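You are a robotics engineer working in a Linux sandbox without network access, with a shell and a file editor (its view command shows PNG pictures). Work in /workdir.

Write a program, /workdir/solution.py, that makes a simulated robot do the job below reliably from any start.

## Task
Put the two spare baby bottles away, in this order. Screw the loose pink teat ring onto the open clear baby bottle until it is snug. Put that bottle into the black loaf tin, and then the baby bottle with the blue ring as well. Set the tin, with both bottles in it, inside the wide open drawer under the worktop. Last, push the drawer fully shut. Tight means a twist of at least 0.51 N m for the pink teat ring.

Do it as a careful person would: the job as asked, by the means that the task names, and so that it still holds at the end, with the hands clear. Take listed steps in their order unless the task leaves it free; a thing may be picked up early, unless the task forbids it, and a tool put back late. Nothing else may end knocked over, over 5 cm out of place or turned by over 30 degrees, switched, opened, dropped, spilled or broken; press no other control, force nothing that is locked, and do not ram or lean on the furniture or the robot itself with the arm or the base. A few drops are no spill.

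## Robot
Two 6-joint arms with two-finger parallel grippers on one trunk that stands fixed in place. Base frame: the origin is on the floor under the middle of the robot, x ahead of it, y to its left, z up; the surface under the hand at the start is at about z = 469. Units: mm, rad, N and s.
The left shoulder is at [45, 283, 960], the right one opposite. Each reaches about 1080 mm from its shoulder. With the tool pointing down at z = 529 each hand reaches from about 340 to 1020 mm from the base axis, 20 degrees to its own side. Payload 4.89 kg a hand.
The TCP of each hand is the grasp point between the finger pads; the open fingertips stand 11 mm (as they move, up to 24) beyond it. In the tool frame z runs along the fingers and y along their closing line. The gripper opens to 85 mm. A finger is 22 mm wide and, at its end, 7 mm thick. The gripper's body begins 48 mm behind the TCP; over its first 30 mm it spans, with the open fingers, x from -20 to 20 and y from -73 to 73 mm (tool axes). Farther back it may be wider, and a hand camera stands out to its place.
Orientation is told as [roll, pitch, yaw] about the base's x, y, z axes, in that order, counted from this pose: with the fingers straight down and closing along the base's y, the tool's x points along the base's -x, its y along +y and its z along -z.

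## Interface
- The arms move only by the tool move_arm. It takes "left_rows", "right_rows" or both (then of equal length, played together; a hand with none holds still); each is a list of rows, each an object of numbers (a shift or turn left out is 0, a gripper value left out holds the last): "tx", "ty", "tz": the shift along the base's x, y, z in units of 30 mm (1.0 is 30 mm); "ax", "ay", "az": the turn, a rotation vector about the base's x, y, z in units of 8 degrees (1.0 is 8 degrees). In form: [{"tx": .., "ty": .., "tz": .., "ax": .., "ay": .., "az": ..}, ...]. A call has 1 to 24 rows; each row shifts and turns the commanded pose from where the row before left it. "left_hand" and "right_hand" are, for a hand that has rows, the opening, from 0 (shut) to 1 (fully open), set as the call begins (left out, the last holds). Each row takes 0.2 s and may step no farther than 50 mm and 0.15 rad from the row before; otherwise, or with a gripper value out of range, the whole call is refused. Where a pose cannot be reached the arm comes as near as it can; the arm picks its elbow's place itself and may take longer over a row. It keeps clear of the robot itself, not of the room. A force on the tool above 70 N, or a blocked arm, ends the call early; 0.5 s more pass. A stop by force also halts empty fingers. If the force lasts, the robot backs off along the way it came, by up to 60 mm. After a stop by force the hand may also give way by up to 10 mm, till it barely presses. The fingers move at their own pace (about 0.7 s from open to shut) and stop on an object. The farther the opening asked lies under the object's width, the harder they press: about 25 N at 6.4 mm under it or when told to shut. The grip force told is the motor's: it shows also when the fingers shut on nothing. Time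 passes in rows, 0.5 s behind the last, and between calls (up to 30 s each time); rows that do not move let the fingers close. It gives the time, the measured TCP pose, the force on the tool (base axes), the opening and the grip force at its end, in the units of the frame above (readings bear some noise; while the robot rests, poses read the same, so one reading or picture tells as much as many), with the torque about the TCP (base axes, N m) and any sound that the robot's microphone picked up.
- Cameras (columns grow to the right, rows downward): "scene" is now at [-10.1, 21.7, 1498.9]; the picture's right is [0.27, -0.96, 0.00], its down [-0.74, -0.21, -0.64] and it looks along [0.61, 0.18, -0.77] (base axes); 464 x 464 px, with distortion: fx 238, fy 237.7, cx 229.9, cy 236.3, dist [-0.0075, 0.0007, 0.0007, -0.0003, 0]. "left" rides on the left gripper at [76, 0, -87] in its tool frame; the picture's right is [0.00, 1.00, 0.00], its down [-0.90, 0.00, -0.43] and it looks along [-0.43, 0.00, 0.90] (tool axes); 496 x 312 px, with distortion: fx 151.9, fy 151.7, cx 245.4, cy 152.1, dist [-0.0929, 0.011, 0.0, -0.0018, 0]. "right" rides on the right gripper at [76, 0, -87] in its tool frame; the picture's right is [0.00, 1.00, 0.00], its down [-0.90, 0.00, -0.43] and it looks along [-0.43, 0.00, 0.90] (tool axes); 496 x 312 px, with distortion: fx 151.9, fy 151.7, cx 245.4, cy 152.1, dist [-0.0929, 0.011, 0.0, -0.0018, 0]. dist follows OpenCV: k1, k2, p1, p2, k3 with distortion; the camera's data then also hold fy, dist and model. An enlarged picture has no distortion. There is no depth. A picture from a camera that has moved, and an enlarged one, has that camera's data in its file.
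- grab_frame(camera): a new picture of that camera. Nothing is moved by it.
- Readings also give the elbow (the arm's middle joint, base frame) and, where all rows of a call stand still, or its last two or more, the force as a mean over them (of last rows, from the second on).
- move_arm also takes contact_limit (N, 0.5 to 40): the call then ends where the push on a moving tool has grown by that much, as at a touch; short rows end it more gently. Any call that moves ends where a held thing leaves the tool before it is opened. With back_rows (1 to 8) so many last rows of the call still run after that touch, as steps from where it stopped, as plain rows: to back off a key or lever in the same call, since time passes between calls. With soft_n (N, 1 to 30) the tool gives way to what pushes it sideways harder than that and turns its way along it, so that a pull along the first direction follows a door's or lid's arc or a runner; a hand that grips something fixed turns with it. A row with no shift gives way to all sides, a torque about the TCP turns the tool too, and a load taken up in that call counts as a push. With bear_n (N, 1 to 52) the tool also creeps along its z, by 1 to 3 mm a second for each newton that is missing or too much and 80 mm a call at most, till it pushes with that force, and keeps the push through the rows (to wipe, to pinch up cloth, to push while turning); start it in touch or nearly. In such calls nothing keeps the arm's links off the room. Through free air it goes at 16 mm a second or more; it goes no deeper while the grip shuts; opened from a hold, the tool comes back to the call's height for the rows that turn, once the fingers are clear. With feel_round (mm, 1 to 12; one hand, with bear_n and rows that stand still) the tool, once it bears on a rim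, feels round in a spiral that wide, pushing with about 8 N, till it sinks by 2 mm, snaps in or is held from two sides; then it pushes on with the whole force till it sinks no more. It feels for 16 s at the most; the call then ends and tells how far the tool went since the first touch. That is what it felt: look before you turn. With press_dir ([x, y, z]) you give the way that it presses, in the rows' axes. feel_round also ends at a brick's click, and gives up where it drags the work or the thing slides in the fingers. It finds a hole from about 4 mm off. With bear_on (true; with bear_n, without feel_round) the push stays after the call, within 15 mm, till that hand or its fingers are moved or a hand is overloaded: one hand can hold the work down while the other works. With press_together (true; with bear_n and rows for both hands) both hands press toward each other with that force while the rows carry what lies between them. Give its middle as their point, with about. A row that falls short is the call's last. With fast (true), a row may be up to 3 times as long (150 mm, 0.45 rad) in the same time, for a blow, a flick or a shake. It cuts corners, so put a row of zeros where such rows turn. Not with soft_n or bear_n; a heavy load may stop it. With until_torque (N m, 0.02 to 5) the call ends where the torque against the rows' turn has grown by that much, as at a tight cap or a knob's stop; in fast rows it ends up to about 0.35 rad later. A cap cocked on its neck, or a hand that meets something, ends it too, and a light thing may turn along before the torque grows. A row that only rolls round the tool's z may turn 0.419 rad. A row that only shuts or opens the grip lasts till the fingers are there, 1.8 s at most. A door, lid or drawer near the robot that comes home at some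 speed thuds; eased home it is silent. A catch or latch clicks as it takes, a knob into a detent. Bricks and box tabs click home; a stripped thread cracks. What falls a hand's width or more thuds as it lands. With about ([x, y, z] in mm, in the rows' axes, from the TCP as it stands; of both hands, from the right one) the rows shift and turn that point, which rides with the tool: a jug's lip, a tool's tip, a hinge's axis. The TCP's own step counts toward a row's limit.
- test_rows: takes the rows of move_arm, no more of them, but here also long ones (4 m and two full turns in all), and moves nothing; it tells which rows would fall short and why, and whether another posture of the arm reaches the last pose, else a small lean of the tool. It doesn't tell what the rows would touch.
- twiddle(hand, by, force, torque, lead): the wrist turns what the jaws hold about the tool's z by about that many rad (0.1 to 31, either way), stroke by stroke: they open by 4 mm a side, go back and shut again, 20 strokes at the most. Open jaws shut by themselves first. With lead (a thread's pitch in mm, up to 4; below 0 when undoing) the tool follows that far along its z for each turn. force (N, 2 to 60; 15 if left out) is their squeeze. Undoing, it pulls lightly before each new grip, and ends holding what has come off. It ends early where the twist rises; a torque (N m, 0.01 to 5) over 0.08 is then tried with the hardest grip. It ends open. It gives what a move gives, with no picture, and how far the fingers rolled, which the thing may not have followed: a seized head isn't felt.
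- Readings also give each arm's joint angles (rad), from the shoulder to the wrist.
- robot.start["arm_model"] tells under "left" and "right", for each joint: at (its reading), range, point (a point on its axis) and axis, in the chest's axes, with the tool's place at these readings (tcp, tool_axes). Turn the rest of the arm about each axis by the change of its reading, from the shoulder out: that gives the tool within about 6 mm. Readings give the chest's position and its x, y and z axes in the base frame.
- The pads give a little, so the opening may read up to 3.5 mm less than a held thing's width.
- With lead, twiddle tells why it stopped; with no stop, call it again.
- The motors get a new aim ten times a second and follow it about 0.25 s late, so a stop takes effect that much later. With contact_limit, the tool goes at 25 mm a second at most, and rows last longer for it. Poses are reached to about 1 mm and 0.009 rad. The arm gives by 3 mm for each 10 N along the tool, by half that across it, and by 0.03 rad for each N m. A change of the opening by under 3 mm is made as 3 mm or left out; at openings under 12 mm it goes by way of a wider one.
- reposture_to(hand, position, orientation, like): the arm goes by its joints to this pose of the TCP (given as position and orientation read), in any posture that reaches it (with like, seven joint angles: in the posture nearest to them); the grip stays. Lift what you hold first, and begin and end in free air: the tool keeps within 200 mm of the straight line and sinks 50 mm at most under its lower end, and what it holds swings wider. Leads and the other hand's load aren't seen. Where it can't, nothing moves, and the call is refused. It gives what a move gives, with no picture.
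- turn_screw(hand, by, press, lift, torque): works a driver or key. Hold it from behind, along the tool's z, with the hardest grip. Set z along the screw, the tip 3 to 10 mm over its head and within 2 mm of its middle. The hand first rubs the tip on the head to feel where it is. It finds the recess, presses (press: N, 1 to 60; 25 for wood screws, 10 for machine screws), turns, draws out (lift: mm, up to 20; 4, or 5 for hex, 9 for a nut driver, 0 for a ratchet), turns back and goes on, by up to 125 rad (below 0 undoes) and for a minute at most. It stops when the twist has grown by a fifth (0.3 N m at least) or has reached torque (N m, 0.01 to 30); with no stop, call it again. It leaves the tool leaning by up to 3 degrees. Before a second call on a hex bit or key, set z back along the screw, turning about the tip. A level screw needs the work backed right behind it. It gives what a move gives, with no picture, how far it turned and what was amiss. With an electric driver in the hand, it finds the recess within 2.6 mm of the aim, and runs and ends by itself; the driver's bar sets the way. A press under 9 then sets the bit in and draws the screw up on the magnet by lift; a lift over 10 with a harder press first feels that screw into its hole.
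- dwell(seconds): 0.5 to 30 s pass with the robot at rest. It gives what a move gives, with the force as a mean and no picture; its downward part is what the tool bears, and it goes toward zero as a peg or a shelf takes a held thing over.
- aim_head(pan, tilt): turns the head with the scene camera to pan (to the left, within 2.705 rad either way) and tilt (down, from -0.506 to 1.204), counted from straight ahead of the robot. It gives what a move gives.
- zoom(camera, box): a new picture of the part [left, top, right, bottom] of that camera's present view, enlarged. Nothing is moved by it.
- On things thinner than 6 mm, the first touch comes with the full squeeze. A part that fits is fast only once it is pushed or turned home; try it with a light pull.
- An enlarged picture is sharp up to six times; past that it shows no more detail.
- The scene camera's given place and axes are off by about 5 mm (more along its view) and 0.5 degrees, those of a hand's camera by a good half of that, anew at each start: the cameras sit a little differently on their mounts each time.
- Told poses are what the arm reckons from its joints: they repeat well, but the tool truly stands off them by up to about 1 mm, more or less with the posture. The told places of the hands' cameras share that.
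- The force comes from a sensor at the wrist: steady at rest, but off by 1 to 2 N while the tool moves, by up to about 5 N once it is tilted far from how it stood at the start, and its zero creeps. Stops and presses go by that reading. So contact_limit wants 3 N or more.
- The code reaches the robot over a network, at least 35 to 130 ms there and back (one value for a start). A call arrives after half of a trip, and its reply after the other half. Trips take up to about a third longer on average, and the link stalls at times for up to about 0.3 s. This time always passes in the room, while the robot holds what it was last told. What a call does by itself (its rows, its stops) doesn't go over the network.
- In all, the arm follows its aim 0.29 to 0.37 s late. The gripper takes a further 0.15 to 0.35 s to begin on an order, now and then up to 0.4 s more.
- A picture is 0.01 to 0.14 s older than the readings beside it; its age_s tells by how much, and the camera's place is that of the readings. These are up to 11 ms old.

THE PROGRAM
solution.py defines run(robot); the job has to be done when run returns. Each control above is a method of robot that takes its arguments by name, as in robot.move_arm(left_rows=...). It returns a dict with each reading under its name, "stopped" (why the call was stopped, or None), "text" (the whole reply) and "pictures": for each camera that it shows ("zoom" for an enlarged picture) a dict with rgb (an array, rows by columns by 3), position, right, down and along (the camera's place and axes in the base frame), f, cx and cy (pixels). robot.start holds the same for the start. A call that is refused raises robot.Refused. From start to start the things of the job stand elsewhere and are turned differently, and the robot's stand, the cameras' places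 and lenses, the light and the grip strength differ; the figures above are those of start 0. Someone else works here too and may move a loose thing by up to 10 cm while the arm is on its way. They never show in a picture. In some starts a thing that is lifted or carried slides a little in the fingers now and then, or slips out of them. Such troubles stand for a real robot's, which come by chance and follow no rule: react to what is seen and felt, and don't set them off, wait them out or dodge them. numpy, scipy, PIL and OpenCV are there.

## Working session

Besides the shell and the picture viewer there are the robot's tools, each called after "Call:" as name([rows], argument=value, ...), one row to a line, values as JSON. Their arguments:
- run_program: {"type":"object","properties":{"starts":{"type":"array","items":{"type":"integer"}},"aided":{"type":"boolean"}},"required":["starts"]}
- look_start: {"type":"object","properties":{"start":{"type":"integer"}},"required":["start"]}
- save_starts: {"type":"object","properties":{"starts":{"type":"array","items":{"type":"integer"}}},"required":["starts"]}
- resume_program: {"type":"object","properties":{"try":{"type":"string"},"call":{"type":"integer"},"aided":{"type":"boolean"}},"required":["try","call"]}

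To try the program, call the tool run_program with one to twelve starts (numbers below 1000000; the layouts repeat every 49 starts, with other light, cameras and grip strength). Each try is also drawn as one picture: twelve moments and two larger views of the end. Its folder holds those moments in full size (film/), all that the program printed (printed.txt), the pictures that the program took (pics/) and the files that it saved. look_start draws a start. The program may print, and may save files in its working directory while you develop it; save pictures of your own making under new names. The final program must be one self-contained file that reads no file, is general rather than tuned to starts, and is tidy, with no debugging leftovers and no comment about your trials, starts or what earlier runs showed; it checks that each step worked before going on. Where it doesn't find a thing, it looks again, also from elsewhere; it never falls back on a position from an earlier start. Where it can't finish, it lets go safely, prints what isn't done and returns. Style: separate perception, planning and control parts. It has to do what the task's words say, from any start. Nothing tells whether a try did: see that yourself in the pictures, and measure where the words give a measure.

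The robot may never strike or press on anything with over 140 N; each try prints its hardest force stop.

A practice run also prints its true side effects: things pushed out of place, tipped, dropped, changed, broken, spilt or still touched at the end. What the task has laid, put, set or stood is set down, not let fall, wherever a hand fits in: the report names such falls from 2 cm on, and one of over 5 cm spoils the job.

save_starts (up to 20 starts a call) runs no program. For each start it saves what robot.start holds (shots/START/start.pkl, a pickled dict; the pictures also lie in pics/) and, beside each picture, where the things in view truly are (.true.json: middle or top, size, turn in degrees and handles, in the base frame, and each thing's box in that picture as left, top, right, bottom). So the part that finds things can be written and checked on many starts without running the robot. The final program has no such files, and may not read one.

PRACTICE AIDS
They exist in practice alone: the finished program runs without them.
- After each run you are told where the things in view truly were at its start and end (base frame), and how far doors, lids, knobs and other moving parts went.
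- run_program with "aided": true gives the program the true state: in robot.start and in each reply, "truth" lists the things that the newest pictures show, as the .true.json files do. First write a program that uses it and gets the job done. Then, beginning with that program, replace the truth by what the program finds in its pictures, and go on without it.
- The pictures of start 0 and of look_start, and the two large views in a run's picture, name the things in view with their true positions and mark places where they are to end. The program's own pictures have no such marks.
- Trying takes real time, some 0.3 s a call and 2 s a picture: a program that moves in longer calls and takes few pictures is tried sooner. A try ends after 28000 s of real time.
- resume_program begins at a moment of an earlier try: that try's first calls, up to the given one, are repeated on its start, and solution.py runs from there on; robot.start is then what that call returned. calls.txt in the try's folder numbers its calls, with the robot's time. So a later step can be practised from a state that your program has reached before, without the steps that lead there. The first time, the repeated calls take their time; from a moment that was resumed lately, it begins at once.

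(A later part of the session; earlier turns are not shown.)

```bash
cd /workdir && head -c 29000 src/d_plan.py
```

```text
# ======================================================================================
# Planning
# ======================================================================================

ENOUGH_ROOM = 35.0             # more clearance than this earns nothing
LEAST_ROOM = 4.0
CLUTTER_SLACKS = (0.0, 15.0)
TRAVEL_ROOMS = (24.0, 12.0, 6.0)
STANDOFF = 75.0                # last straight stretch to a grip
HOVER_Z = 1112.0               # from here the hand clears everything that may have been moved
HOVER_STYLES = ((55, 0, 0), (55, 14, 40), (0, 0, 25), (0, 28, 70))     # least pitch, lean, pull toward the base
LIFT = 18.0
LIFT_OVER_TIN = TIN_HEIGHT + 26.0
HOLD_PITCH, HOLD_HEIGHT = math.radians(25.0), 57.0
RING_GRIP_Z = 23.0
NECK_LOOK_Z = WORKTOP_Z + BOTTLE_HEIGHT + 45.0
HEADINGS = np.radians(np.arange(-180.0, 180.0, 10.0))

# Opening on the way in, and the opening that the thing gives when it is gripped.
JAWS = {OPEN: (80.0, 58.0), RING: (76.0, 52.0), PINK: (76.0, 52.0), BLUE: (76.0, 52.0), TIN: (40.0, 8.5)}


def box(name, pose, u, v, z):
    """A named block, given by its spans in an upright frame."""
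    spans = np.array([u, v, z], float)
    return name, pose @ frame(spans.mean(1)), (spans[:, 1] - spans[:, 0]) / 2


def box_distance(pose, half, points):
    outside = np.abs(local(pose, points)) - half
    return length(np.maximum(outside, 0)) + np.minimum(outside.max(-1), 0)


def furniture(room, pushed):
    """The kitchen and the robot's stand as blocks, with the drawer pushed in by so much."""
    wide, drawer, base = (-3000, 3000), room @ frame(vec(pushed, 0, 0)), np.eye(4)
    return [
        box("worktop", room, (WORKTOP_EDGE_U, WALL_U), wide, (870, WORKTOP_Z - 8)),
        box("cupboards", room, (FRONTS_U, WALL_U), wide, (0, 880)),
        box("wall", room, (WALL_U, 1500), wide, (0, 2500)),
        box("wall cupboards", room, (WALL_CUPBOARD_U, WALL_U), wide, (WALL_CUPBOARD_Z, 2500)),
        box("upper handles", room, (UPPER_HANDLE_U - 7, FRONTS_U), wide, (UPPER_HANDLE_Z - 8, UPPER_HANDLE_Z + 8)),
        box("left handles", room, (UPPER_HANDLE_U - 7, FRONTS_U), (PANEL_HALF + 50, 3000), (0, 860)),
        box("right handles", room, (UPPER_HANDLE_U - 7, FRONTS_U), (-3000, -PANEL_HALF - 50), (0, 860)),
        box("panel", drawer, (PANEL_OUT_U, PANEL_IN_U), (-PANEL_HALF, PANEL_HALF), (420, DRAWER_TOP_Z)),
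        box("handle", drawer, (HANDLE_U - 7, PANEL_OUT_U), (-HANDLE_HALF, HANDLE_HALF), (HANDLE_Z - 8, HANDLE_Z + 8)),
        box("drawer floor", drawer, (PANEL_IN_U, DRAWER_BACK_U), (-DRAWER_HALF, DRAWER_HALF), (420, DRAWER_FLOOR_Z - 8)),
        box("left side", drawer, (PANEL_IN_U, DRAWER_BACK_U), (DRAWER_HALF - 5, DRAWER_HALF + 20), (420, DRAWER_TOP_Z)),
        box("right side", drawer, (PANEL_IN_U, DRAWER_BACK_U), (-DRAWER_HALF - 20, 5 - DRAWER_HALF), (420, DRAWER_TOP_Z)),
        box("stand", base, (-125, 165), (-555, 555), (760, 800)),
        box("column", base, (-60, 100), (-80, 80), (0, 800)),
        box("neck", base, (-125, -45), (-40, 40), (800, 1450)),
        box("head", base, (-150, 40), (-90, 90), (1420, 1620)),
    ]


class Space:
    """Measures the room that one arm, its gripper and its load have among the obstacles."""

    def __init__(self, arm, opening, boxes, balls, clutter, slack, load=None, touching=()):
        self.arm, self.boxes, self.balls, self.touching = arm, boxes, balls, touching
        self.clutter, self.slack = clutter, slack
        wrist, hand = gripper_spheres(opening)
        near = hand if load is None else np.vstack([hand, load])
        self.carried = np.vstack([wrist, near])
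        self.may_touch = len(near)

    def at_joints(self, joints):
        room = self.arm.leeway(joints)
        reached = room > 0
        if reached.any():
            room[reached] = np.minimum(room[reached], self._gaps(joints[reached]))
        return room

    def at_poses(self, poses):
        return self.at_joints(self.arm.solve(poses))

    def along(self, ways):
        """The least room on each of a batch of ways (N, S, 4, 4), up to what is enough."""
        joints = self.arm.solve(ways)
        room = self.arm.leeway(joints).min(-1)
        room[np.nan_to_num(np.abs(np.diff(joints, axis=-2))).max((-1, -2), initial=0) > 2.0] = -999.0
        usable = room > 0
        if usable.any():
            room[usable] = self.at_joints(joints[usable]).min(-1)
        return np.minimum(room, ENOUGH_ROOM)

    def approaches(self, grips, standoff=STANDOFF):
        """For each grip the way in that has most room, and that room."""
        ways = way_in(grips, standoff, self.arm.base, HOVER_STYLES[0])
        room = self.along(ways)
        at_grip = np.minimum(self.at_poses(grips), ENOUGH_ROOM)
        for style in HOVER_STYLES[1:]:
            tight = np.flatnonzero((room < at_grip - 3) & (at_grip > -50))
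            if len(tight) == 0:
                break
            others = way_in(grips[tight], standoff, self.arm.base, style)
            gain = self.along(others) - room[tight]
            ways[tight[gain > 3]] = others[gain > 3]
            room[tight[gain > 3]] += gain[gain > 3]
        return ways, room

    def _gaps(self, joints):
        pose, links, link_radii = self.arm.links(joints)
        carried = placed(pose, self.carried[:, :3])
        centres, radii = np.concatenate([links, carried], 1), np.r_[link_radii, self.carried[:, 3]]
        gaps = [(self.clutter.distance(centres) - radii).min(1) + self.slack]
        for name, block, half in self.boxes:
            part = self._part(name)
            gaps.append((box_distance(block, half, centres[:, part]) - radii[part]).min(1))
        for name, balls in self.balls:
            part = self._part(name)
            gaps.append(ball_gaps(centres[:, part], radii[part], balls[:, :3], balls[:, 3]))
        gaps.append(ball_gaps(carried, self.carried[:, 3], links[:, :17], link_radii[:17]))
        return np.min(gaps, 0)

    def _part(self, name):
        return slice(-self.may_touch if name in self.touching else None)


def ball_gaps(centres, radii, others, other_radii):
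    """The least gap between spheres (N, K) and other spheres (M) or (N, M)."""
    squares = (dot(centres, centres)[..., None] + dot(others, others)[..., None, :]
               - 2 * centres @ np.swapaxes(others, -1, -2))
    return (np.sqrt(np.maximum(squares, 0)) - radii[:, None] - other_radii).min((1, 2), initial=np.inf)


def gap_to(name, poses, spheres):
    """The gap between a thing at each of the poses and some spheres."""
    own = thing_spheres(name)
    return ball_gaps(placed(poses, own[:, :3]), own[:, 3], spheres[:, :3], spheres[:, 3])


def best_first(bounds, evaluate, wanted=6, chunk=150, budget=9000):
    """Indices of the best candidates; evaluate(indices) is dear and never exceeds the bounds."""
    order = np.argsort(-bounds, kind="stable")
    order = order[np.isfinite(bounds[order])][:budget]
    values = np.empty(0)
    for start in range(0, len(order), chunk):
        if len(values) >= wanted and np.sort(values)[-wanted] >= bounds[order[start]]:
            break
        values = np.r_[values, evaluate(order[start:start + chunk])]
    return [order[k] for k in np.argsort(-values, kind="stable")[:wanted] if np.isfinite(values[k])]


def acceptable(room, least=LEAST_ROOM):
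    return np.where(room >= least, room, -np.inf)


def connect(start, end, room_at, draw_vias, scale):
    """Closely spaced states from start to end, by the shortest clear way with up to two corners.

    The clearance asked for eases off near ends that have less. Returns None if there is no way.
    """
    at_ends = room_at(np.array([start, end])) - 2.0

    def states_of(corners):
        pieces = [np.linspace(a, b, 2 + int(length((b - a) * scale) / 20))[1:] for a, b in zip(corners, corners[1:])]
        return np.vstack([start[None]] + pieces)

    def is_clear(states, wanted):
        needed = np.minimum.reduce([np.full(len(states), wanted)] + [
            room + 0.1 * length((states - state) * scale) for room, state in zip(at_ends, (start, end))])
        return bool((room_at(states) >= needed).all())

    for wanted in TRAVEL_ROOMS:
        if is_clear(direct := states_of([start, end]), wanted):
            return direct
        vias = draw_vias(700)
        vias = vias[room_at(vias) >= wanted]
        ways = [[start, via, end] for via in vias] + [[start, a, b, end] for a, b in zip(vias, np.roll(vias, 1, 0))]
        ways.sort(key=lambda corners: length(np.diff(corners, axis=0) * scale).sum())
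        for corners in ways[:400]:
            if is_clear(states := states_of(corners), wanted):
                return states
    return None


def pitched(poses, heading, angle):
    """The poses turned about their own level axes so that what points along heading dips by the angle."""
    result = poses.copy()
    result[:, :3, :3] = Rotation.from_rotvec(np.cross(UP, heading) * angle[:, None]).as_matrix() @ poses[:, :3, :3]
    return result


def way_in(grips, standoff, base, style):
    """Poses (N, 6, 4, 4) down to each grip from a hover, where the hand stops to look."""
    least_pitch, lean, pull = math.radians(style[0]), math.radians(style[1]), style[2]
    pitch = np.arcsin(np.clip(-grips[:, 2, 2], -1, 1))
    standoff = np.clip((HOVER_Z - 20 - grips[:, 2, 3]) / np.maximum(np.sin(pitch), 0.1), 0, standoff)
    near = backed(grips, standoff)
    ahead, outward = unit(grips[:, :3, 2] * [1, 1, 0]), unit((origin(grips) - base) * [1, 1, 0])
    steeper = np.maximum(least_pitch - pitch, 0)
    hover = pitched(pitched(near, ahead, steeper), outward, -np.clip(pitch - math.radians(40.0), 0, lean))
    rise = np.maximum(HOVER_Z - near[:, 2, 3], 0)[:, None] * UP - 170 * steeper[:, None] * ahead - pull * outward
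    way = np.stack([shifted(hover, rise), shifted(hover, rise * 0.6), shifted(near, rise * 0.15), near,
                    backed(grips, standoff / 2), grips], 1)
    low = grips[:, 2, 3] < DRAWER_TOP_Z
    way[low, :3] = shifted(near[low, None], np.array([1.0, 0.45, 0.2])[:, None] * (rise[low] * UP)[:, None])
    return way


def round_grips(foot, styles):
    """Grips from all sides on an upright round thing; a style is (pitch, height, inset, penalty)."""
    style, heading, side = combinations(np.arange(len(styles)), HEADINGS, (1, -1))
    pitch, height, inset, penalty = np.array(styles, float)[style].T
    keep = (side > 0) | (pitch < 89)
    grips = backed(tool_frame(foot + height[:, None] * UP, heading, np.radians(pitch), side), inset)
    return grips[keep], penalty[keep]


def wall_grips(loaded):
    """Grips on the tin's wall in the tin's frame; a style is (lean along the wall, depth).

    A loaded tin is taken by a long side's middle, and so deep that it may slide a little.
    """
    styles = [(0, 32)] if loaded else [(0, 32), (0, 12), (0, -13)] + [
        (sign * lean, depth) for lean, depth in ((20, 20), (38, 10), (50, 8), (15, -13), (30, -12)) for sign in (1, -1)]
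    quarter, along, style, side = combinations(
        (1, 3) if loaded else range(4), (0,) if loaded else (0, -0.55, 0.55), np.arange(len(styles)), (1, -1))
    lean, depth = (np.array(styles)[style] * [math.radians(1.0), 1.0]).T
    # How far the tool has to tilt outward, and to stand in from the rim, for the tin to hang level.
    tilt, inset = np.radians(np.interp(depth, (-13, 8, 16, 32), (44, 22, 17, 13)))[:, None], np.interp(depth, (8, 16), (3.25, 5.5))
    outward = vec(np.cos(quarter * math.pi / 2), np.sin(quarter * math.pi / 2), 0.0)
    lengthwise = np.cross(UP, outward)
    reach, half_wall = (np.where(quarter % 2, a, b) for a, b in (TIN_HALF[::-1], TIN_HALF))
    inward = -outward * np.sin(tilt) - UP * np.cos(tilt)
    cos, sin = np.cos(lean)[:, None], np.sin(lean)[:, None]
    z, x = cos * inward + sin * lengthwise, (cos * lengthwise - sin * inward) * side[:, None]
    flange = outward * (reach - inset)[:, None] + lengthwise * (along * half_wall)[:, None] + (TIN_HEIGHT - 1) * UP
    penalty = 6 * np.abs(lean) + 8 * np.abs(along) + 3 * (quarter % 2 == 0) + 0.2 * (32 - depth) + 14 * (depth < 0)
    return backed(from_axes(flange, x, z), -depth), penalty


def grips_on(name, pose, loaded=False):
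    """All the ways to take a thing: tool poses, and how much less each is liked."""
    if name == TIN:
        grips, penalty = wall_grips(loaded)
        return pose @ grips, penalty
    band = RING_TIGHT_Z + BAND_HEIGHT / 2
    styles = {
        OPEN: [(35, 64, 5, 0), (45, 72, 5, 1), (25, 57, 4, 2), (55, 77, 6, 3)],
        RING: [(90, RING_GRIP_Z, 0, 0), (70, 15, 11, 4), (55, 15, 12, 8)],
    }.get(name, [(90, band + 1, 9, 0), (75, band + 1, 9, 1), (60, band + 2, 8, 2), (45, band + 2, 7, 4), (30, band + 1, 6, 7)])
    return round_grips(origin(pose), styles)


@dataclass
class Screwing:
    """Who holds the bottle where and how, and who turns the ring."""
    holder: str
    screwer: str
    spot: np.ndarray
    hold: np.ndarray
    heading: float


@dataclass
class Push:
    """One straight push on the drawer's front, from the touch on."""
    hand: str
    touch: np.ndarray
    stroke: float


class Planner:
    """Chooses grips, places and ways from the scene and from how the arms stand."""

    def __init__(self, scene, body):
        self.scene, self.body, self.arms = scene, body, body.arms
        self.random = np.random.default_rng(0)
        self.slack = 0.0       # how much of the clutter map's generous outline may be used up

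    # ---- obstacles

    def space(self, hand, opening, load=None, touching=(), things=None, other=None, travelling=False, pushed=None):
        """The obstacles for one hand; things and other stand in for how all stands now."""
        scene, other_hand = self.scene, HANDS[hand == "left"]
        boxes = furniture(scene.room, scene.pushed if pushed is None else pushed)
        boxes.append(box("other base", frame(self.arms[other_hand].base), (-65, 65), (-65, 65), (-170, 70)))
        if travelling:
            boxes.append(box("things", scene.room, (WORKTOP_EDGE_U, WALL_U), (-3000, 3000), (WORKTOP_Z, HOVER_Z - 55)))
        if other is None:
            other = self.body.spheres(other_hand)
        balls = [("other arm", other)]
        for name, pose in (scene.things if things is None else things).items():
            if name == TIN:
                boxes.append((TIN, pose @ frame(UP * TIN_HEIGHT / 2), np.r_[TIN_HALF, TIN_HEIGHT / 2]))
            else:
                balls.append((name, moved_spheres(pose, thing_spheres(name))))
        return Space(self.arms[hand], opening, boxes, balls, scene.clutter, self.slack, load, touching)

    def without(self, *names):
        return {name: pose for name, pose in self.scene.things.items() if name not in names}

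    def room_for(self, name, poses, ignored=()):
        """The room that a thing would have all round it at places on the worktop."""
        own = thing_spheres(name)
        centres = placed(poses, own[:, :3])
        gaps = [(self.scene.clutter.distance(centres) - own[:, 3]).min(1),
                (local(self.scene.room, centres)[..., 0] - own[:, 3]).min(1) - WORKTOP_EDGE_U + 25]
        return np.min(gaps + [gap_to(name, poses, self.scene.spheres(besides=[name, *ignored]))], 0)

    def worktop_points(self, depths, step):
        u, v = combinations(WORKTOP_EDGE_U + np.asarray(depths), np.arange(-1200.0, 1200.0, step))
        points = placed(self.scene.room, vec(u, v, WORKTOP_Z))
        return points[np.min([length(points - arm.base) for arm in self.arms.values()], 0) < 1050]

    # ---- ways

    def free_way(self, hand, goal, load=None):
        """Tool poses that bring a hand to the goal, above everything on the worktop."""
        arm = self.arms[hand]
        space = self.space(hand, FULL_OPENING, load=load, travelling=True)
        start, end = self.body.joints(hand), arm.solve(goal)

        def draw_vias(count):
            spread = self.random.uniform(0.1, 0.7, (count, 1)) * [0.8, 0.8, 1.0, 1.0, 0.5, 0.3]
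            return start + self.random.uniform(0, 1, (count, 1)) * (end - start) + self.random.normal(size=(count, 6)) * spread

        joints = None if arm.leeway(end) <= 0 else connect(
            start, end, space.at_joints, draw_vias, np.array([800, 800, 550, 260, 240, 100.0]))
        return None if joints is None else arm.pose(joints)

    def carrying_way(self, space, hold, start, goal, turn, lift, hops):
        """Tool poses that lift a thing and carry it, upright, to above its goal; on the way it may rise by one of the hops."""
        yaw = yaw_of(start)
        first, last = np.r_[origin(start) + lift[0] * UP, yaw], np.r_[origin(goal) + lift[1] * UP, yaw + turn]

        def poses_of(states):
            return frame(states[:, :3], states[:, 3]) @ hold

        def draw_vias(count):
            vias = first + self.random.uniform(0, 1, (count, 1)) * (last - first)
            vias += self.random.normal(size=(count, 4)) * self.random.uniform(0, 1, (count, 1)) * [160, 160, 0, 0.4]
            vias[:, 2] = max(first[2], last[2]) + self.random.choice(hops, count)
            return vias

        states = connect(first, last, lambda states: space.at_poses(poses_of(states)), draw_vias, np.array([1, 1, 1.5, 200.0]))
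        return None if states is None else poses_of(states)

    def way_up(self, hand):
        """Poses that take an empty hand from where it is to above everything, backing out first if that helps."""
        pose, opening = self.body.pose(hand), self.body.opening(hand)
        near = [name for name, thing in self.scene.things.items() if length(origin(thing) - origin(pose)) < 170]
        space = self.space(hand, opening, touching=("worktop", "drawer floor", "panel"), things=self.without(*near))
        options = [space.approaches(pose[None], standoff)[0][0, 4::-1] for standoff in (STANDOFF, STANDOFF / 2, 0.0)]
        return options[np.argmax(np.minimum(space.along(np.array(options)), 10) + [2, 1, 0])]

    def look_poses(self, hand, target, distance, dip):
        """Tool poses whose camera looks at the target about so, the best first."""
        arm = self.arms[hand]
        bearing = math.atan2(*(target - arm.base)[1::-1])
        heading, far, steep = combinations(bearing + np.radians(np.arange(-60, 61, 10.0)),
                                           distance * np.array([1, 0.8, 1.25, 1.5, 1.9]), dip + np.radians([0, -10, 10, -20]))
        sight = vec(np.cos(heading) * np.cos(steep), np.sin(heading) * np.cos(steep), -np.sin(steep))
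        poses = tool_frame(target - far[:, None] * sight, heading, steep + CAMERA_TILT - math.radians(17))
        poses = poses @ frame(-CAMERA_IN_TOOL)
        room = self.space(hand, FULL_OPENING, travelling=True).along(poses[:, None])
        value = (acceptable(room, 20) - 25 * np.abs(np.log(far / distance)) - 15 * np.abs(steep - dip)
                 - 5 * np.abs(wrap(heading - yaw_of(self.scene.room))))
        return [poses[k] for k in np.argsort(-value)[:4] if np.isfinite(value[k])]

    def rest_poses(self, hand):
        """Poses that keep a hand drawn in on its own side, the best first."""
        arm = self.arms[hand]
        outward, far, high = combinations(np.radians(np.arange(-10, 71, 10.0)), (380, 440), (1200, 1270, 1340))
        heading = -arm.sense * outward
        poses = tool_frame(arm.base * [1, 1, 0] + vec(far * np.cos(heading), far * np.sin(heading), high),
                           heading, np.full(len(far), math.pi / 2))
        room = self.space(hand, FULL_OPENING, travelling=True).at_poses(poses)
        value = acceptable(np.minimum(room, 70), 20) - 30 * np.abs(outward - 0.4) - 0.05 * high
        return [poses[k] for k in np.argsort(-value)[:4] if np.isfinite(value[k])]

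    # ---- taking and setting down

    def load_of(self, name, grip):
        """Spheres that cover a gripped thing and what is in it, in tool axes."""
        return np.vstack([moved_spheres(np.linalg.inv(grip) @ self.scene.things[part], thing_spheres(part))
                          for part in self.scene.with_contents(name)])

    def carrying_space(self, hand, name, grip):
        return self.space(hand, JAWS[name][1], load=self.load_of(name, grip), touching=("worktop", "drawer floor"),
                          things=self.without(*self.scene.with_contents(name)))

    def taking_space(self, hand, name, things=None, other=None):
        return self.space(hand, JAWS[name][0], touching=(name, "worktop", "drawer floor"), things=things, other=other)

    def lifts(self, name, goal):
        """How much a thing rises at the start, and how high it arrives over its goal."""
        start, sinks = self.scene.things[name], goal[2, 3] < DRAWER_TOP_Z
        if name == TIN:
            clear = [LIFT if sinks else 6.0] * 2
        else:
            clear = [LIFT_OVER_TIN if self.scene.over_tin(pose) else LIFT for pose in (start, goal)]
        return [max(WORKTOP_Z + height - pose[2, 3], 0.0) for height, pose in zip(clear, (start, goal))]

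    def placings(self, hand, name, grip, goals, costs, wanted=3):
        """The best ways to set a gripped thing at one of the goals, as (value, goal, turn)."""
        start = self.scene.things[name]
        if name == TIN:
            index, half_turns = combinations(np.arange(len(goals)), (-2, -1, 0, 1, 2))
            turn = wrap(yaw_of(goals)[index] - yaw_of(start)) + math.pi * half_turns
        else:
            index, turn = combinations(np.arange(len(goals)), np.radians(np.arange(-90, 91, 10.0)))
        ends = frame(origin(goals)[index], yaw_of(start) + turn)
        tools = ends @ np.linalg.inv(start) @ grip
        arm = self.arms[hand]
        joints, first = arm.solve(tools), arm.solve(grip)
        swing = arm.sense * (joints[:, 0] - first[0]) - turn
        unwound = np.abs(np.nan_to_num(arm.sense * (joints[:, 5] - first[5]) - swing)) < 2.5
        cost = np.where(unwound, costs[index] + 3 * np.abs(turn), np.inf)
        carrying, rise = self.carrying_space(hand, name, grip), self.lifts(name, goals[0])[1]
        leaving = self.taking_space(hand, name, self.without(*self.scene.with_contents(name)))
        lowest = rise if self.scene.over_tin(goals[0]) and name != TIN else 0.0
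        heights = np.linspace(lowest, rise, 2 + int((rise - lowest) / 50))
        values = {}

        def evaluate(chosen):
            down = shifted(tools[chosen, None], heights[:, None] * UP)
            room = np.minimum(carrying.along(down), leaving.approaches(tools[chosen])[1])
            values.update(zip(chosen, acceptable(room) - cost[chosen]))
            return [values[k] for k in chosen]

        bounds = acceptable(np.minimum(arm.leeway(joints), ENOUGH_ROOM)) - cost
        return [(values[k], ends[k], turn[k]) for k in best_first(bounds, evaluate, wanted, chunk=40, budget=600)]

    def carry(self, hand, name, grip, goals, costs):
        """For a thing in this grip: the goal it will stand at and the way there, or None."""
        start = self.scene.things[name]
        for _, goal, turn in self.placings(hand, name, grip, goals, costs):
            way = self.carrying_way(self.carrying_space(hand, name, grip), np.linalg.inv(start) @ grip,
                                    start, goal, turn, self.lifts(name, goal), [0] if name == TIN else [0, 0, 0, 40, 90, 150, 190])
            if way is not None:
                return goal, way
        return None

    def choose_grip(self, name, places):
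        """The hand and grip that best bring a thing to one of the places, or None; the slack stays as it was needed."""
        for self.slack in CLUTTER_SLACKS:
            goals, costs = places()
            if len(goals) and (choice := self.best_grip(name, goals, costs)):
                return choice
        return None

    def best_grip(self, name, goals, costs):
        grips, penalty = grips_on(name, self.scene.things[name], loaded=bool(self.scene.contents(name)))
        hands = np.repeat(HANDS, len(grips))
        grips, penalty = np.concatenate([grips, grips]), np.tile(penalty, 2)
        room = np.concatenate([self.taking_space(hand, name).approaches(grips[hands == hand])[1] for hand in HANDS])
        twist = np.concatenate([np.abs(self.arms[hand].solve(grips[hands == hand])[:, 4:] - [math.pi / 2, 0]) @ [4, 1]
                                for hand in HANDS])
        in_reach = np.concatenate([np.full(len(grips) // 2, length(origin(goals) - self.arms[hand].base).min() < 1100)
                                   for hand in HANDS])
        bounds = np.where(in_reach, acceptable(room) - penalty - np.nan_to_num(twist), -np.inf)

        def evaluate(chosen):
            found = [self.placings(hands[k], name, grips[k], goals, costs, wanted=1) for k in chosen]
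            return [bounds[k] + best[0][0] - ENOUGH_ROOM + costs.min() if best else -np.inf for k, best in zip(chosen, found)]

        for k in best_first(bounds, evaluate, wanted=4, chunk=8, budget=120):
            if self.carry(hands[k], name, grips[k], goals, costs):
                return str(hands[k]), grips[k]
        return None

    # ---- places

    def free_spots(self, name, hands, lane=None):
        """Free places near the worktop's edge that all these hands reach with ease, and their costs."""
        points = self.worktop_points((70, 100, 130, 170), 30.0)
        far = np.max([length(points - self.arms[hand].base) for hand in hands], 0)
        room = self.room_for(name, frame(points))
        if lane is not None:
            room = np.minimum(room, gap_to(name, frame(points), lane) + 10)
        cost = 0.1 * np.maximum(far - 750, 0) + 0.2 * np.maximum(90 - room, 0) + 0.01 * length(points - origin(self.scene.things[name]))
        chosen = [k for k in np.argsort(cost) if room[k] > 40][:30]
        return frame(points[chosen]), cost[chosen]

    def spare_places(self, name, hand):
        """Places where a hand can put a thing aside, and their costs."""
        return self.tin_stations() if name == TIN else self.free_spots(name, [hand])

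    def slots(self, name):
        """The places in the tin that are left for a bottle, and their costs."""
        slots = self.scene.things[TIN] @ frame(vec([-TIN_SLOT, TIN_SLOT], 0.0, TIN_FLOOR_Z))
        for other in self.scene.contents(TIN):
            if other != name:
                return slots[[np.argmax(length(origin(slots) - origin(self.scene.things[other])))]], np.zeros(1)
        # The first bottle leaves the nearer place to the arm that will bring the second.
        second = origin(self.scene.things.get(BLUE, self.scene.things[TIN]))
        far = length(origin(slots) - min((arm.base for arm in self.arms.values()), key=lambda base: length(base - second)))
        return slots, 0.15 * (far.max() - far)

    def drawer_places(self):
        """Places for the tin on the drawer's floor, and their costs."""
        u, v, yaw = combinations(np.arange(-130.0, 30.0, 25.0), np.arange(-240.0, 241.0, 60.0), np.radians(np.arange(0, 180, 15.0)))
        places = self.scene.room @ frame(vec(u, v, DRAWER_FLOOR_Z), yaw)
        corners = local(self.scene.room, placed(places, vec(*combinations((-1, 1), (-1, 1)), 0.0) * np.r_[TIN_HALF, 0]))
        inside = ((corners[..., 0].min(1) > PANEL_IN_U + 35) & (corners[..., 0].max(1) < UPPER_HANDLE_U - 35)
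                  & (np.abs(corners[..., 1]).max(1) < DRAWER_HALF - 40))
        away = np.abs(v - local(self.scene.room, origin(self.scene.things[TIN]))[1])
        return places[inside], (0.02 * np.abs(v) + 0.01 * away)[inside]

    def loading_room(self, places):
        """How well the tin, once filled, could be lifted from each of the places."""
        grips = (places[:, None] @ wall_grips(loaded=True)[0]).reshape(-1, 4, 4)
        spaces = [self.taking_space(hand, TIN, self.without(TIN, PINK, BLUE)) for hand in HANDS]
        room = [np.minimum(space.approaches(grips)[1], space.at_poses(shifted(grips, LIFT * UP))) for space in spaces]
        return np.max(room, 0).reshape(len(places), -1).max(1)

    def tin_stations(self):
        """Places near the tin where it can be filled and lifted with ease, and their costs."""
        tin = self.scene.things[TIN]
        points = self.worktop_points(np.arange(80, 300, 30), 40.0)
        index, yaw = combinations(np.arange(len(points)), yaw_of(tin) + np.radians(np.arange(-90, 90, 15.0)))
        places = frame(points[index], yaw)
        cost = 0.04 * length(origin(places) - origin(tin))
        room = self.room_for(TIN, places, ignored=self.scene.contents(TIN))
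        cost += 0.2 * np.maximum(80 - room, 0)
        chosen = best_first(np.where(room > 40, -cost, -np.inf), wanted=120,
                            evaluate=lambda k: np.where(self.loading_room(places[k]) >= ENOUGH_ROOM, -cost[k], -np.inf))
        return places[chosen], cost[chosen]

    def tin_lane(self):
        """Spheres that cover the tin and the arm on their way to a station if no bottle stood about, or None."""
        planner = Planner(replace(self.scene, things=self.without(PINK, BLUE)), self.body)
        if (choice := planner.choose_grip(
```

```bash
cd /workdir && tail -c +29001 src/d_plan.py; cat src/c_scene.py src/c_see.py
```

```text
TIN, planner.tin_stations)) is None:
            return None
        hand, grip = choice
        arm, load = self.arms[hand], self.load_of(TIN, grip)
        carried = planner.carry(hand, TIN, grip, *planner.tin_stations())
        if carried is None:
            return None
        way = np.concatenate([planner.taking_space(hand, TIN).approaches(grip[None])[0][0], carried[1]])
        return np.vstack([np.column_stack(arm.spheres(joints, JAWS[TIN][0])) for joints in arm.solve(way)]
                         + [moved_spheres(pose, load) for pose in carried[1]])

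    # ---- screwing

    def bottle(self):
        """The name that the bottle for the pink ring goes by just now."""
        return OPEN if OPEN in self.scene.things else PINK

    @staticmethod
    def holds(spots, heading):
        return backed(tool_frame(spots + HOLD_HEIGHT * UP, heading, np.full(np.shape(heading), HOLD_PITCH)), 4.0)

    def sweep(self, hand, spots, z):
        """Upright tool poses over the spots, through half a turn of the wrist: (N, 5, 4, 4)."""
        arm = self.arms[hand]
        reach = (spots - arm.base)[..., :2]
        swing = np.arctan2(reach[..., 1], reach[..., 0]) - arm.sense * np.arcsin(np.minimum(arm.wrist_offset / length(reach), 1))
        heading = swing[..., None] + np.linspace(-math.pi / 2, math.pi / 2, 5)
        return tool_frame((spots * [1, 1, 0] + z * UP)[..., None, :], heading, np.full(heading.shape, math.pi / 2))

    def ring_grips(self, hand, things=None, other=None):
        """Upright grips on the loose ring with the room that each has, the best first."""
        foot = origin(self.scene.things[RING])
        grips = self.sweep(hand, foot, foot[2] + RING_GRIP_Z)
        grips = np.concatenate([grips, turned(grips[:-1], foot, math.pi / 8)])
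        room = self.taking_space(hand, RING, things, other).approaches(grips)[1]
        order = np.argsort(-(room - np.nan_to_num(np.abs(self.arms[hand].solve(grips)[:, 5]))))
        return grips[order], room[order]

    def choose_screwing(self, with_ring=True):
        """The best arrangement for screwing, with the bottle left where it is if that will do."""
        here = origin(self.scene.things[self.bottle()])
        spots = np.vstack([here, self.worktop_points((50, 65, 85, 110, 140), 25.0)])
        room = self.room_for(self.bottle(), frame(spots))
        depth = local(self.scene.room, spots)[:, 0] - WORKTOP_EDGE_U
        cost = 8 + 0.02 * length(spots - here) + 0.15 * np.maximum(90 - depth, 0) + 0.2 * np.maximum(80 - room, 0)
        cost = np.r_[0.0, np.where(room > 35, cost, np.inf)[1:]]
        index, heading = combinations(np.arange(len(spots)), HEADINGS)
        options = []
        for holder, screwer in (HANDS, HANDS[::-1]):
            tops = np.concatenate([self.sweep(screwer, spots, HOVER_Z - 15)[:, 2:3], self.sweep(screwer, spots, NECK_LOOK_Z),
                                   self.sweep(screwer, spots, WORKTOP_Z + RING_TIGHT_Z + RING_GRIP_Z)[:, ::-1]], 1)
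            top_room = self.space(screwer, FULL_OPENING, things=self.without(OPEN, RING, PINK)).along(tops)
            holds = self.holds(spots[index], heading)
            leeway = np.minimum(self.arms[holder].leeway(self.arms[holder].solve(holds)), top_room[index])
            facing = np.arctan2(*(spots - self.arms[holder].base).T[1::-1])
            price = cost[index] + 4 * np.abs(wrap(heading - facing[index]))
            values = {}

            def evaluate(chosen):
                least = np.minimum(leeway[chosen], self.holding_space(holder).approaches(holds[chosen])[1])
                for k, value in zip(chosen, least):
                    if value >= LEAST_ROOM:
                        value = min(value, self.sharing_room(holder, holds[k], screwer, tops[index[k]], spots[index[k]], with_ring))
                    values[k] = float(acceptable(value)) - price[k]
                return [values[k] for k in chosen]

            for k in best_first(acceptable(leeway) - price, evaluate, wanted=8, chunk=20, budget=500):
                options.append((values[k], Screwing(holder, screwer, spots[index[k]], holds[k], heading[k])))
        return [option for _, option in sorted(options, key=lambda pair: -pair[0])]

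    def holding_space(self, hand):
        """The obstacles for the holding hand; its camera is meant to pass just over the worktop."""
        space = self.space(hand, JAWS[OPEN][0], things=self.without(OPEN, PINK))
        space.boxes = [(name, shifted(pose, -20 * UP) if name == "worktop" else pose, half) for name, pose, half in space.boxes]
        return space

    def sharing_room(self, holder, hold, screwer, tops, spot, with_ring):
        """The room that the screwing arm has beside the holding arm."""
        arm = self.arms[holder]
        joints = arm.solve(hold)
        links = np.column_stack(arm.links(joints)[1:])
        room = self.space(screwer, FULL_OPENING, things={}, other=links).along(tops[None])[0] + 10
        if with_ring:
            whole = np.column_stack(arm.spheres(joints, JAWS[OPEN][1]))
            room = min(room, self.ring_grips(screwer, {**self.scene.things, OPEN: frame(spot)}, whole)[1][0])
        return room

    # ---- the drawer

    def choose_push(self):
        """The push on the drawer's front that takes it farthest, or None."""
        scene, left = self.scene, DRAWER_TRAVEL - self.scene.pushed
        v, heading, pitch = combinations(np.arange(-420.0, 421.0, 60.0), np.radians(np.arange(-180, 180, 15.0)), np.radians([90, 75, 60, 48, 36]))
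        keep = (np.abs(heading) < 0.8) | (pitch > 1.5)
        v, heading, pitch = v[keep], heading[keep], pitch[keep]
        tools = tool_frame(np.zeros(3), heading, pitch)
        tips = placed(tools, vec(*combinations((-11, 11), (-7, 7)), tip_length(0)))
        height = np.interp(pitch, [0.9, 1.5], [660, 688])
        tools = scene.room @ shifted(tools, vec(PANEL_OUT_U + scene.pushed - tips[..., 0].max(1), v, height - tips[..., 2].mean(1)))
        inward = scene.room[:3, 0]
        strokes = np.linspace(0, left, 2 + int(left / 25))
        best, best_value = None, -np.inf
        for hand in HANDS:
            room = self.space(hand, 0.0, things={}, touching=("panel",)).along(self.way_to_push(tools))
            reached = np.where(room >= 15, 0.0, -np.inf)
            for stroke in strokes[1:]:
                going = np.flatnonzero(reached >= stroke - strokes[1] - 1)
                space = self.space(hand, 0.0, things={}, touching=("panel", "cupboards"), pushed=scene.pushed + stroke)
                now = space.at_poses(shifted(tools[going], stroke * inward))
                going, now = going[now >= 15], now[now >= 15]
                reached[going], room[going] = stroke, np.minimum(room[going], now)
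            value = (0.1 * np.minimum(reached, 280) + 40 * (reached >= left - 1) + room
                     - 0.12 * np.abs(v) - 3 * np.abs(heading) + np.where(reached > 0, 0, -np.inf))
            k = np.argmax(value)
            if value[k] > best_value:
                best, best_value = Push(hand, tools[k], reached[k]), value[k]
        return best

    def way_to_push(self, touches):
        """Poses from above down to just before the drawer's front."""
        inward, back = self.scene.room[:3, 0], -touches[..., :3, 2] * [1, 1, 0]
        steps = [(0.45, 230), (0.45, 140), (0.3, 60), (0.0, 0)]
        return np.stack([shifted(touches, 100 * share * back + rise * UP - 20 * inward) for share, rise in steps] + [touches], -3)


# ======================================================================================
# Perception
# ======================================================================================

def thing_spheres(name):
    """Spheres [x, y, z, radius] that cover a thing, in its own frame."""
    if name == TIN:
        x, y = np.array(TIN_HALF) - 8
        rim = [(a, b, 63, 8) for a in np.linspace(-x, x, 7) for b in (-y, y)]
        rim += [(a, b, 63, 8) for a in (-x, x) for b in (-y / 3, y / 3)]
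        return np.array(rim + [(a, b, 27, 30) for a in np.linspace(-85, 85, 5) for b in (-25, 25)], float)
    body = [(28, 31), (50, 30), (75, 30), (89, 24)]
    stack = {OPEN: body, RING: [(18, 27), (41, 10)]}.get(name, body + [(108, 26), (141, 12)])
    return np.array([(0, 0, z, radius) for z, radius in stack], float)


def moved_spheres(pose, spheres):
    return np.c_[placed(pose, spheres[:, :3]), spheres[:, 3]]


class Clutter:
    """Whatever else stands on the worktop, as a map of heights in the room frame."""

    CELL, STOREY, TALLEST = 5.0, 10.0, 400.0
    CORNER = np.array([WORKTOP_EDGE_U - 200, -1500.0])
    SHAPE = (160, 520)

    def __init__(self, room, heights):
        self.room, self.heights = room, heights
        levels = np.arange(0.0, self.TALLEST + 200, self.STOREY, dtype=np.float32)
        self.gaps = np.full(self.SHAPE + levels.shape, 1000.0, np.float32)
        for height in np.unique(heights[heights > 0]):
            beside = cv2.distanceTransform(np.uint8(heights < height), cv2.DIST_L2, 5) * self.CELL
            np.minimum(self.gaps, np.hypot(beside[..., None], np.maximum(levels - np.float32(height), 0)), out=self.gaps)

    @classmethod
    def cells(cls):
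        """The cells' places on the worktop."""
        u, v = np.indices(cls.SHAPE) * cls.CELL + cls.CORNER[:, None, None]
        return vec(u, v, WORKTOP_Z)

    @classmethod
    def cell_of(cls, places):
        return tuple(np.moveaxis(np.clip(np.rint((places - cls.CORNER) / cls.CELL), 0, np.array(cls.SHAPE) - 1).astype(int), -1, 0))

    def distance(self, points):
        high = points[..., 2] - WORKTOP_Z
        level = np.clip(np.rint(high / self.STOREY), 0, self.gaps.shape[2] - 1).astype(int)
        return np.hypot(self.gaps[self.cell_of(local(self.room, points)[..., :2]) + (level,)], np.minimum(high, 0))


@dataclass
class Scene:
    """What is known of the room."""
    room: np.ndarray
    clutter: Clutter = None
    things: dict = field(default_factory=dict)     # the pose of each thing's foot
    held: dict = field(default_factory=dict)       # what each hand grips
    doubted: set = field(default_factory=set)      # things that were not where they should be
    pushed: float = 0.0                            # how far the drawer has gone in

    def over_tin(self, pose):
        if TIN not in self.things:
            return False
        return bool((np.abs(local(self.things[TIN], origin(pose))[:2]) < TIN_HALF).all())

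    def in_tin(self, name):
        return name in self.things and self.over_tin(self.things[name])

    def in_drawer(self, name):
        return name in self.things and self.things[name][2, 3] < DRAWER_TOP_Z

    def contents(self, name):
        """The things that ride in the named one."""
        return [other for other in (PINK, BLUE) if name == TIN and self.in_tin(other)]

    def with_contents(self, name):
        return [name] + self.contents(name)

    def loose(self):
        """The things that no hand has hold of."""
        held = [part for name in self.held.values() for part in self.with_contents(name)]
        return [name for name in self.things if name not in held]

    def move(self, name, pose):
        """Give a thing a new pose; what rides in it goes along."""
        change = pose @ np.linalg.inv(self.things[name])
        self.things.update({part: change @ self.things[part] for part in self.with_contents(name)})

    def spheres(self, besides=()):
        """Spheres that cover the things."""
        return np.vstack([np.zeros((0, 4))] + [moved_spheres(pose, thing_spheres(name))
                                               for name, pose in self.things.items() if name not in besides])


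# ---- keeping track

LEAST_QUALITY = {TIN: 0.28, OPEN: 0.16, RING: 0.33, PINK: 0.33, BLUE: 0.33}
SURE_QUALITY, LEAST_PROOF = 0.42, 0.24
LEAST_SEEN = 0.35              # a thing of which less is in view cannot be judged
NEARBY, FAR_MOVE = 22.0, 120.0


def trial_places(name, points, yaws):
    """Rows of x and y, for the tin with each of the yaws."""
    if name != TIN:
        return points[:, :2]
    index, yaw = combinations(np.arange(len(points)), yaws)
    return np.c_[points[index, :2], yaw]


class Eyes:
    """Finds the room and the things, and keeps the scene up to date."""

    def __init__(self, body):
        self.body, self.cameras = body, Cameras(body)
        for hand in HANDS:
            pads = placed(body.pose(hand), np.vstack([PAD_CORNERS * [1, side, 1] for side in (1.15, -1.15)]))
            self.cameras.remount(hand, find_hand_mount(self.cameras.close_up(hand, pads), body.pose(hand)))
        self.scene = Scene(self.find_kitchen())
        self.cameras.remount("scene", find_mount(self.cameras.plain["scene"], self.scene.room))
        self.along = {}        # how far along the worktop things were seen for sure
        self.glance()

    def find_kitchen(self):
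        """The room frame; where the first pictures do not show it, the head looks about."""
        pictures = list(self.cameras.first)
        for aside in (0.0, 500.0, -500.0, None):
            room, quality = find_room(pictures)
            if quality > 0.16:
                return room
            if aside is not None:
                pictures.append(self.cameras.aim_head(vec(600.0, aside, DRAWER_TOP_Z)))
        raise Setback("the open drawer is not in sight")

    def around(self, name, margin):
        """Points that stand so far out round a thing."""
        spheres = moved_spheres(self.scene.things[name], thing_spheres(name))
        out = np.vstack([np.eye(3), -np.eye(3)])
        return (spheres[:, None, :3] + (spheres[:, 3:, None] + [margin, margin, min(margin, 20)]) * out).reshape(-1, 3)

    def among_others(self, name, picture):
        """The picture with the other things standing in the way of the named one."""
        return picture.hidden_by(np.vstack([picture.blockers, self.scene.spheres(besides=[name])]))

    def vacant(self, name, points):
        """Those of the points where the thing would not stand inside another."""
        for other, pose in self.scene.things.items():
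            if other != name and TIN not in (name, other) and other in self.scene.loose():
                points = points[length((points - origin(pose))[:, :2]) > 48]
            elif other == TIN and name == OPEN:
                points = points[(np.abs(local(pose, points)[:, :2]) > TIN_HALF).any(1)]
        return points

    # ---- things whose places are not known

    def glance(self):
        """Get a first idea of the worktop without moving an arm."""
        whole, enlarged = self.overview()
        self.search([TIN, BLUE, RING, OPEN], [enlarged] + [self.cameras.plain[hand] for hand in HANDS])
        self.scene.clutter = map_clutter([enlarged], self.cameras.first + [whole], self.scene)
        self.scene.doubted.update(self.scene.things)

    def overview(self):
        """Turn the head to the worktop: its whole picture and an enlarged one."""
        room, middle = self.scene.room, self.middle()
        whole = self.cameras.aim_head(placed(room, vec([330.0], middle, WORKTOP_Z))[0])
        corners = vec(*combinations((WORKTOP_EDGE_U, WALL_U - 40), (middle - 550, middle + 450), (WORKTOP_Z, WORKTOP_Z + 160)))
        return whole, self.cameras.close_up("scene", placed(room, corners))

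    def floors(self, name, drawer_too):
        """The places where a thing is looked for: points on the worktop, and perhaps in the drawer."""
        room, step = self.scene.room, 12.0 if name == TIN else 7.0
        points = placed(room, vec(*combinations(np.arange(WORKTOP_EDGE_U + 20, WALL_U - 25, step), np.arange(-1400.0, 1400.0, step)), WORKTOP_Z))
        yield points[np.min([length(points - arm.base) for arm in self.body.arms.values()], 0) < 1150]
        if drawer_too:
            yield placed(room, vec(*combinations(np.arange(PANEL_IN_U + 30, FRONTS_U, step), np.arange(-400.0, 400.0, step)), DRAWER_FLOOR_Z))

    def search(self, names, pictures, drawer_too=False):
        """Find the named things anywhere that the pictures show."""
        scene = self.scene
        for name in names:
            scene.things.pop(name, None)
        for name in names:
            views = [self.among_others(name, picture) for picture in pictures]
            found = [locate(name, views, trial_places(name, self.vacant(name, points), np.radians(np.arange(0, 180, 9.0))), points[0, 2])
                     for points in self.floors(name, drawer_too)]
            proofs = [(match.quality - CHANCE_QUALITY[name]) * match.seen for match in found]
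            best = found[np.argmax(proofs)]
            if best.quality > LEAST_QUALITY[name] and max(proofs) > LEAST_PROOF:
                in_tin = name != TIN and scene.over_tin(best.pose)
                scene.things[name] = shifted(best.pose, in_tin * TIN_FLOOR_Z * UP)
                if best.quality > SURE_QUALITY and name != OPEN:
                    self.along[name] = local(scene.room, origin(best.pose))[1]

    def middle(self):
        """Where along the worktop to look: among the things that were seen for sure, else before the robot."""
        along = list(self.along.values()) or [local(self.scene.room, np.zeros(3))[1]]
        return (min(along) + max(along)) / 2

    # ---- things whose places are known

    def match(self, name, picture, reach):
        """The best fit of a thing within reach of where it is thought to be."""
        pose, step = self.scene.things[name], (10.0 if name == TIN else 6.0)
        shifts = vec(*combinations(*[step * np.arange(-(reach // step), reach // step + 1)] * 2), 0.0)
        points = np.vstack([origin(pose), self.vacant(name, origin(pose) + shifts[length(shifts) <= reach])])
        yaws = yaw_of(pose) + 0.12 * np.array([0, -1, 1, -2, 2, -3, 3, -4, 4])[:9 if reach > NEARBY else 3]
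        places = trial_places(name, points, yaws)
        match = locate(name, [picture], places, pose[2, 3], places[0])
        return match if name == TIN else replace(match, pose=frame(origin(match.pose), yaw_of(pose)))

    def notice_moves(self, picture):
        """Follow each loose thing that the picture shows to have left its place for another."""
        for name in sorted(self.scene.loose(), key=lambda name: name != TIN) if picture else ():
            view = self.among_others(name, picture)
            here = self.match(name, view, NEARBY)
            if here.seen < LEAST_SEEN:
                continue
            there = self.match(name, view, FAR_MOVE)
            clear = there.seen > LEAST_SEEN and there.quality > max(LEAST_QUALITY[name] + 0.1, here.quality + 0.08)
            best = there if clear else here
            if best.quality > LEAST_QUALITY[name] + 0.1 and length(origin(best.pose) - origin(self.scene.things[name])) > NEARBY:
                self.scene.move(name, best.pose)

    def watch(self):
        """See with the head's camera whether anything has been moved."""
        if names := [name for name in self.scene.loose() if not self.scene.in_drawer(name)]:
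            self.notice_moves(self.cameras.close_up("scene", np.vstack([self.around(name, FAR_MOVE) for name in names])))

    def glimpse(self, name, hand):
        """See with a hand's camera whether a thing, or what stands round it, has been moved."""
        self.notice_moves(self.cameras.close_up(hand, self.around(name, FAR_MOVE)))

    def inspect(self, name, hand):
        """Take a close look at a thing, and at what stands round it."""
        self.glimpse(name, hand)
        if picture := self.cameras.close_up(hand, self.around(name, 30.0)):
            match = self.match(name, self.among_others(name, picture), NEARBY)
            if match.seen > LEAST_SEEN and match.quality < LEAST_QUALITY[name]:
                self.scene.doubted.add(name)
                raise Setback(f"the {name} is not to be seen at its place")
            if match.seen > LEAST_SEEN:
                self.scene.things[name] = match.pose

    def sight(self, name, hand):
        """An enlarged picture of a thing right under the hand."""
        if (picture := self.cameras.close_up(hand, self.around(name, 14.0))) is None:
            raise Setback(f"the {name} is out of the camera's view")
        return picture

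    def pinpoint(self, name, pictures):
        """The exact foot of a bottle, from pictures taken all round it."""
        foot, quality = pinpoint(name, pictures, origin(self.scene.things[name]))
        if quality < 0.2:
            self.scene.doubted.add(name)
            raise Setback(f"the top of the {name} is not to be made out")
        self.scene.things[name] = frame(foot)
        return foot

    def ring_offset(self, hand):
        """How far the gripped ring sits off the tool's axis."""
        foot, slid = ring_in_hand(self.sight(RING, hand), origin(self.scene.things[RING]))
        offset = (foot - origin(self.body.pose(hand))) * [1, 1, 0]
        if abs(slid) > 4.5 or length(offset) > 5:
            raise Setback("the ring has slid in the fingers")
        return offset
```

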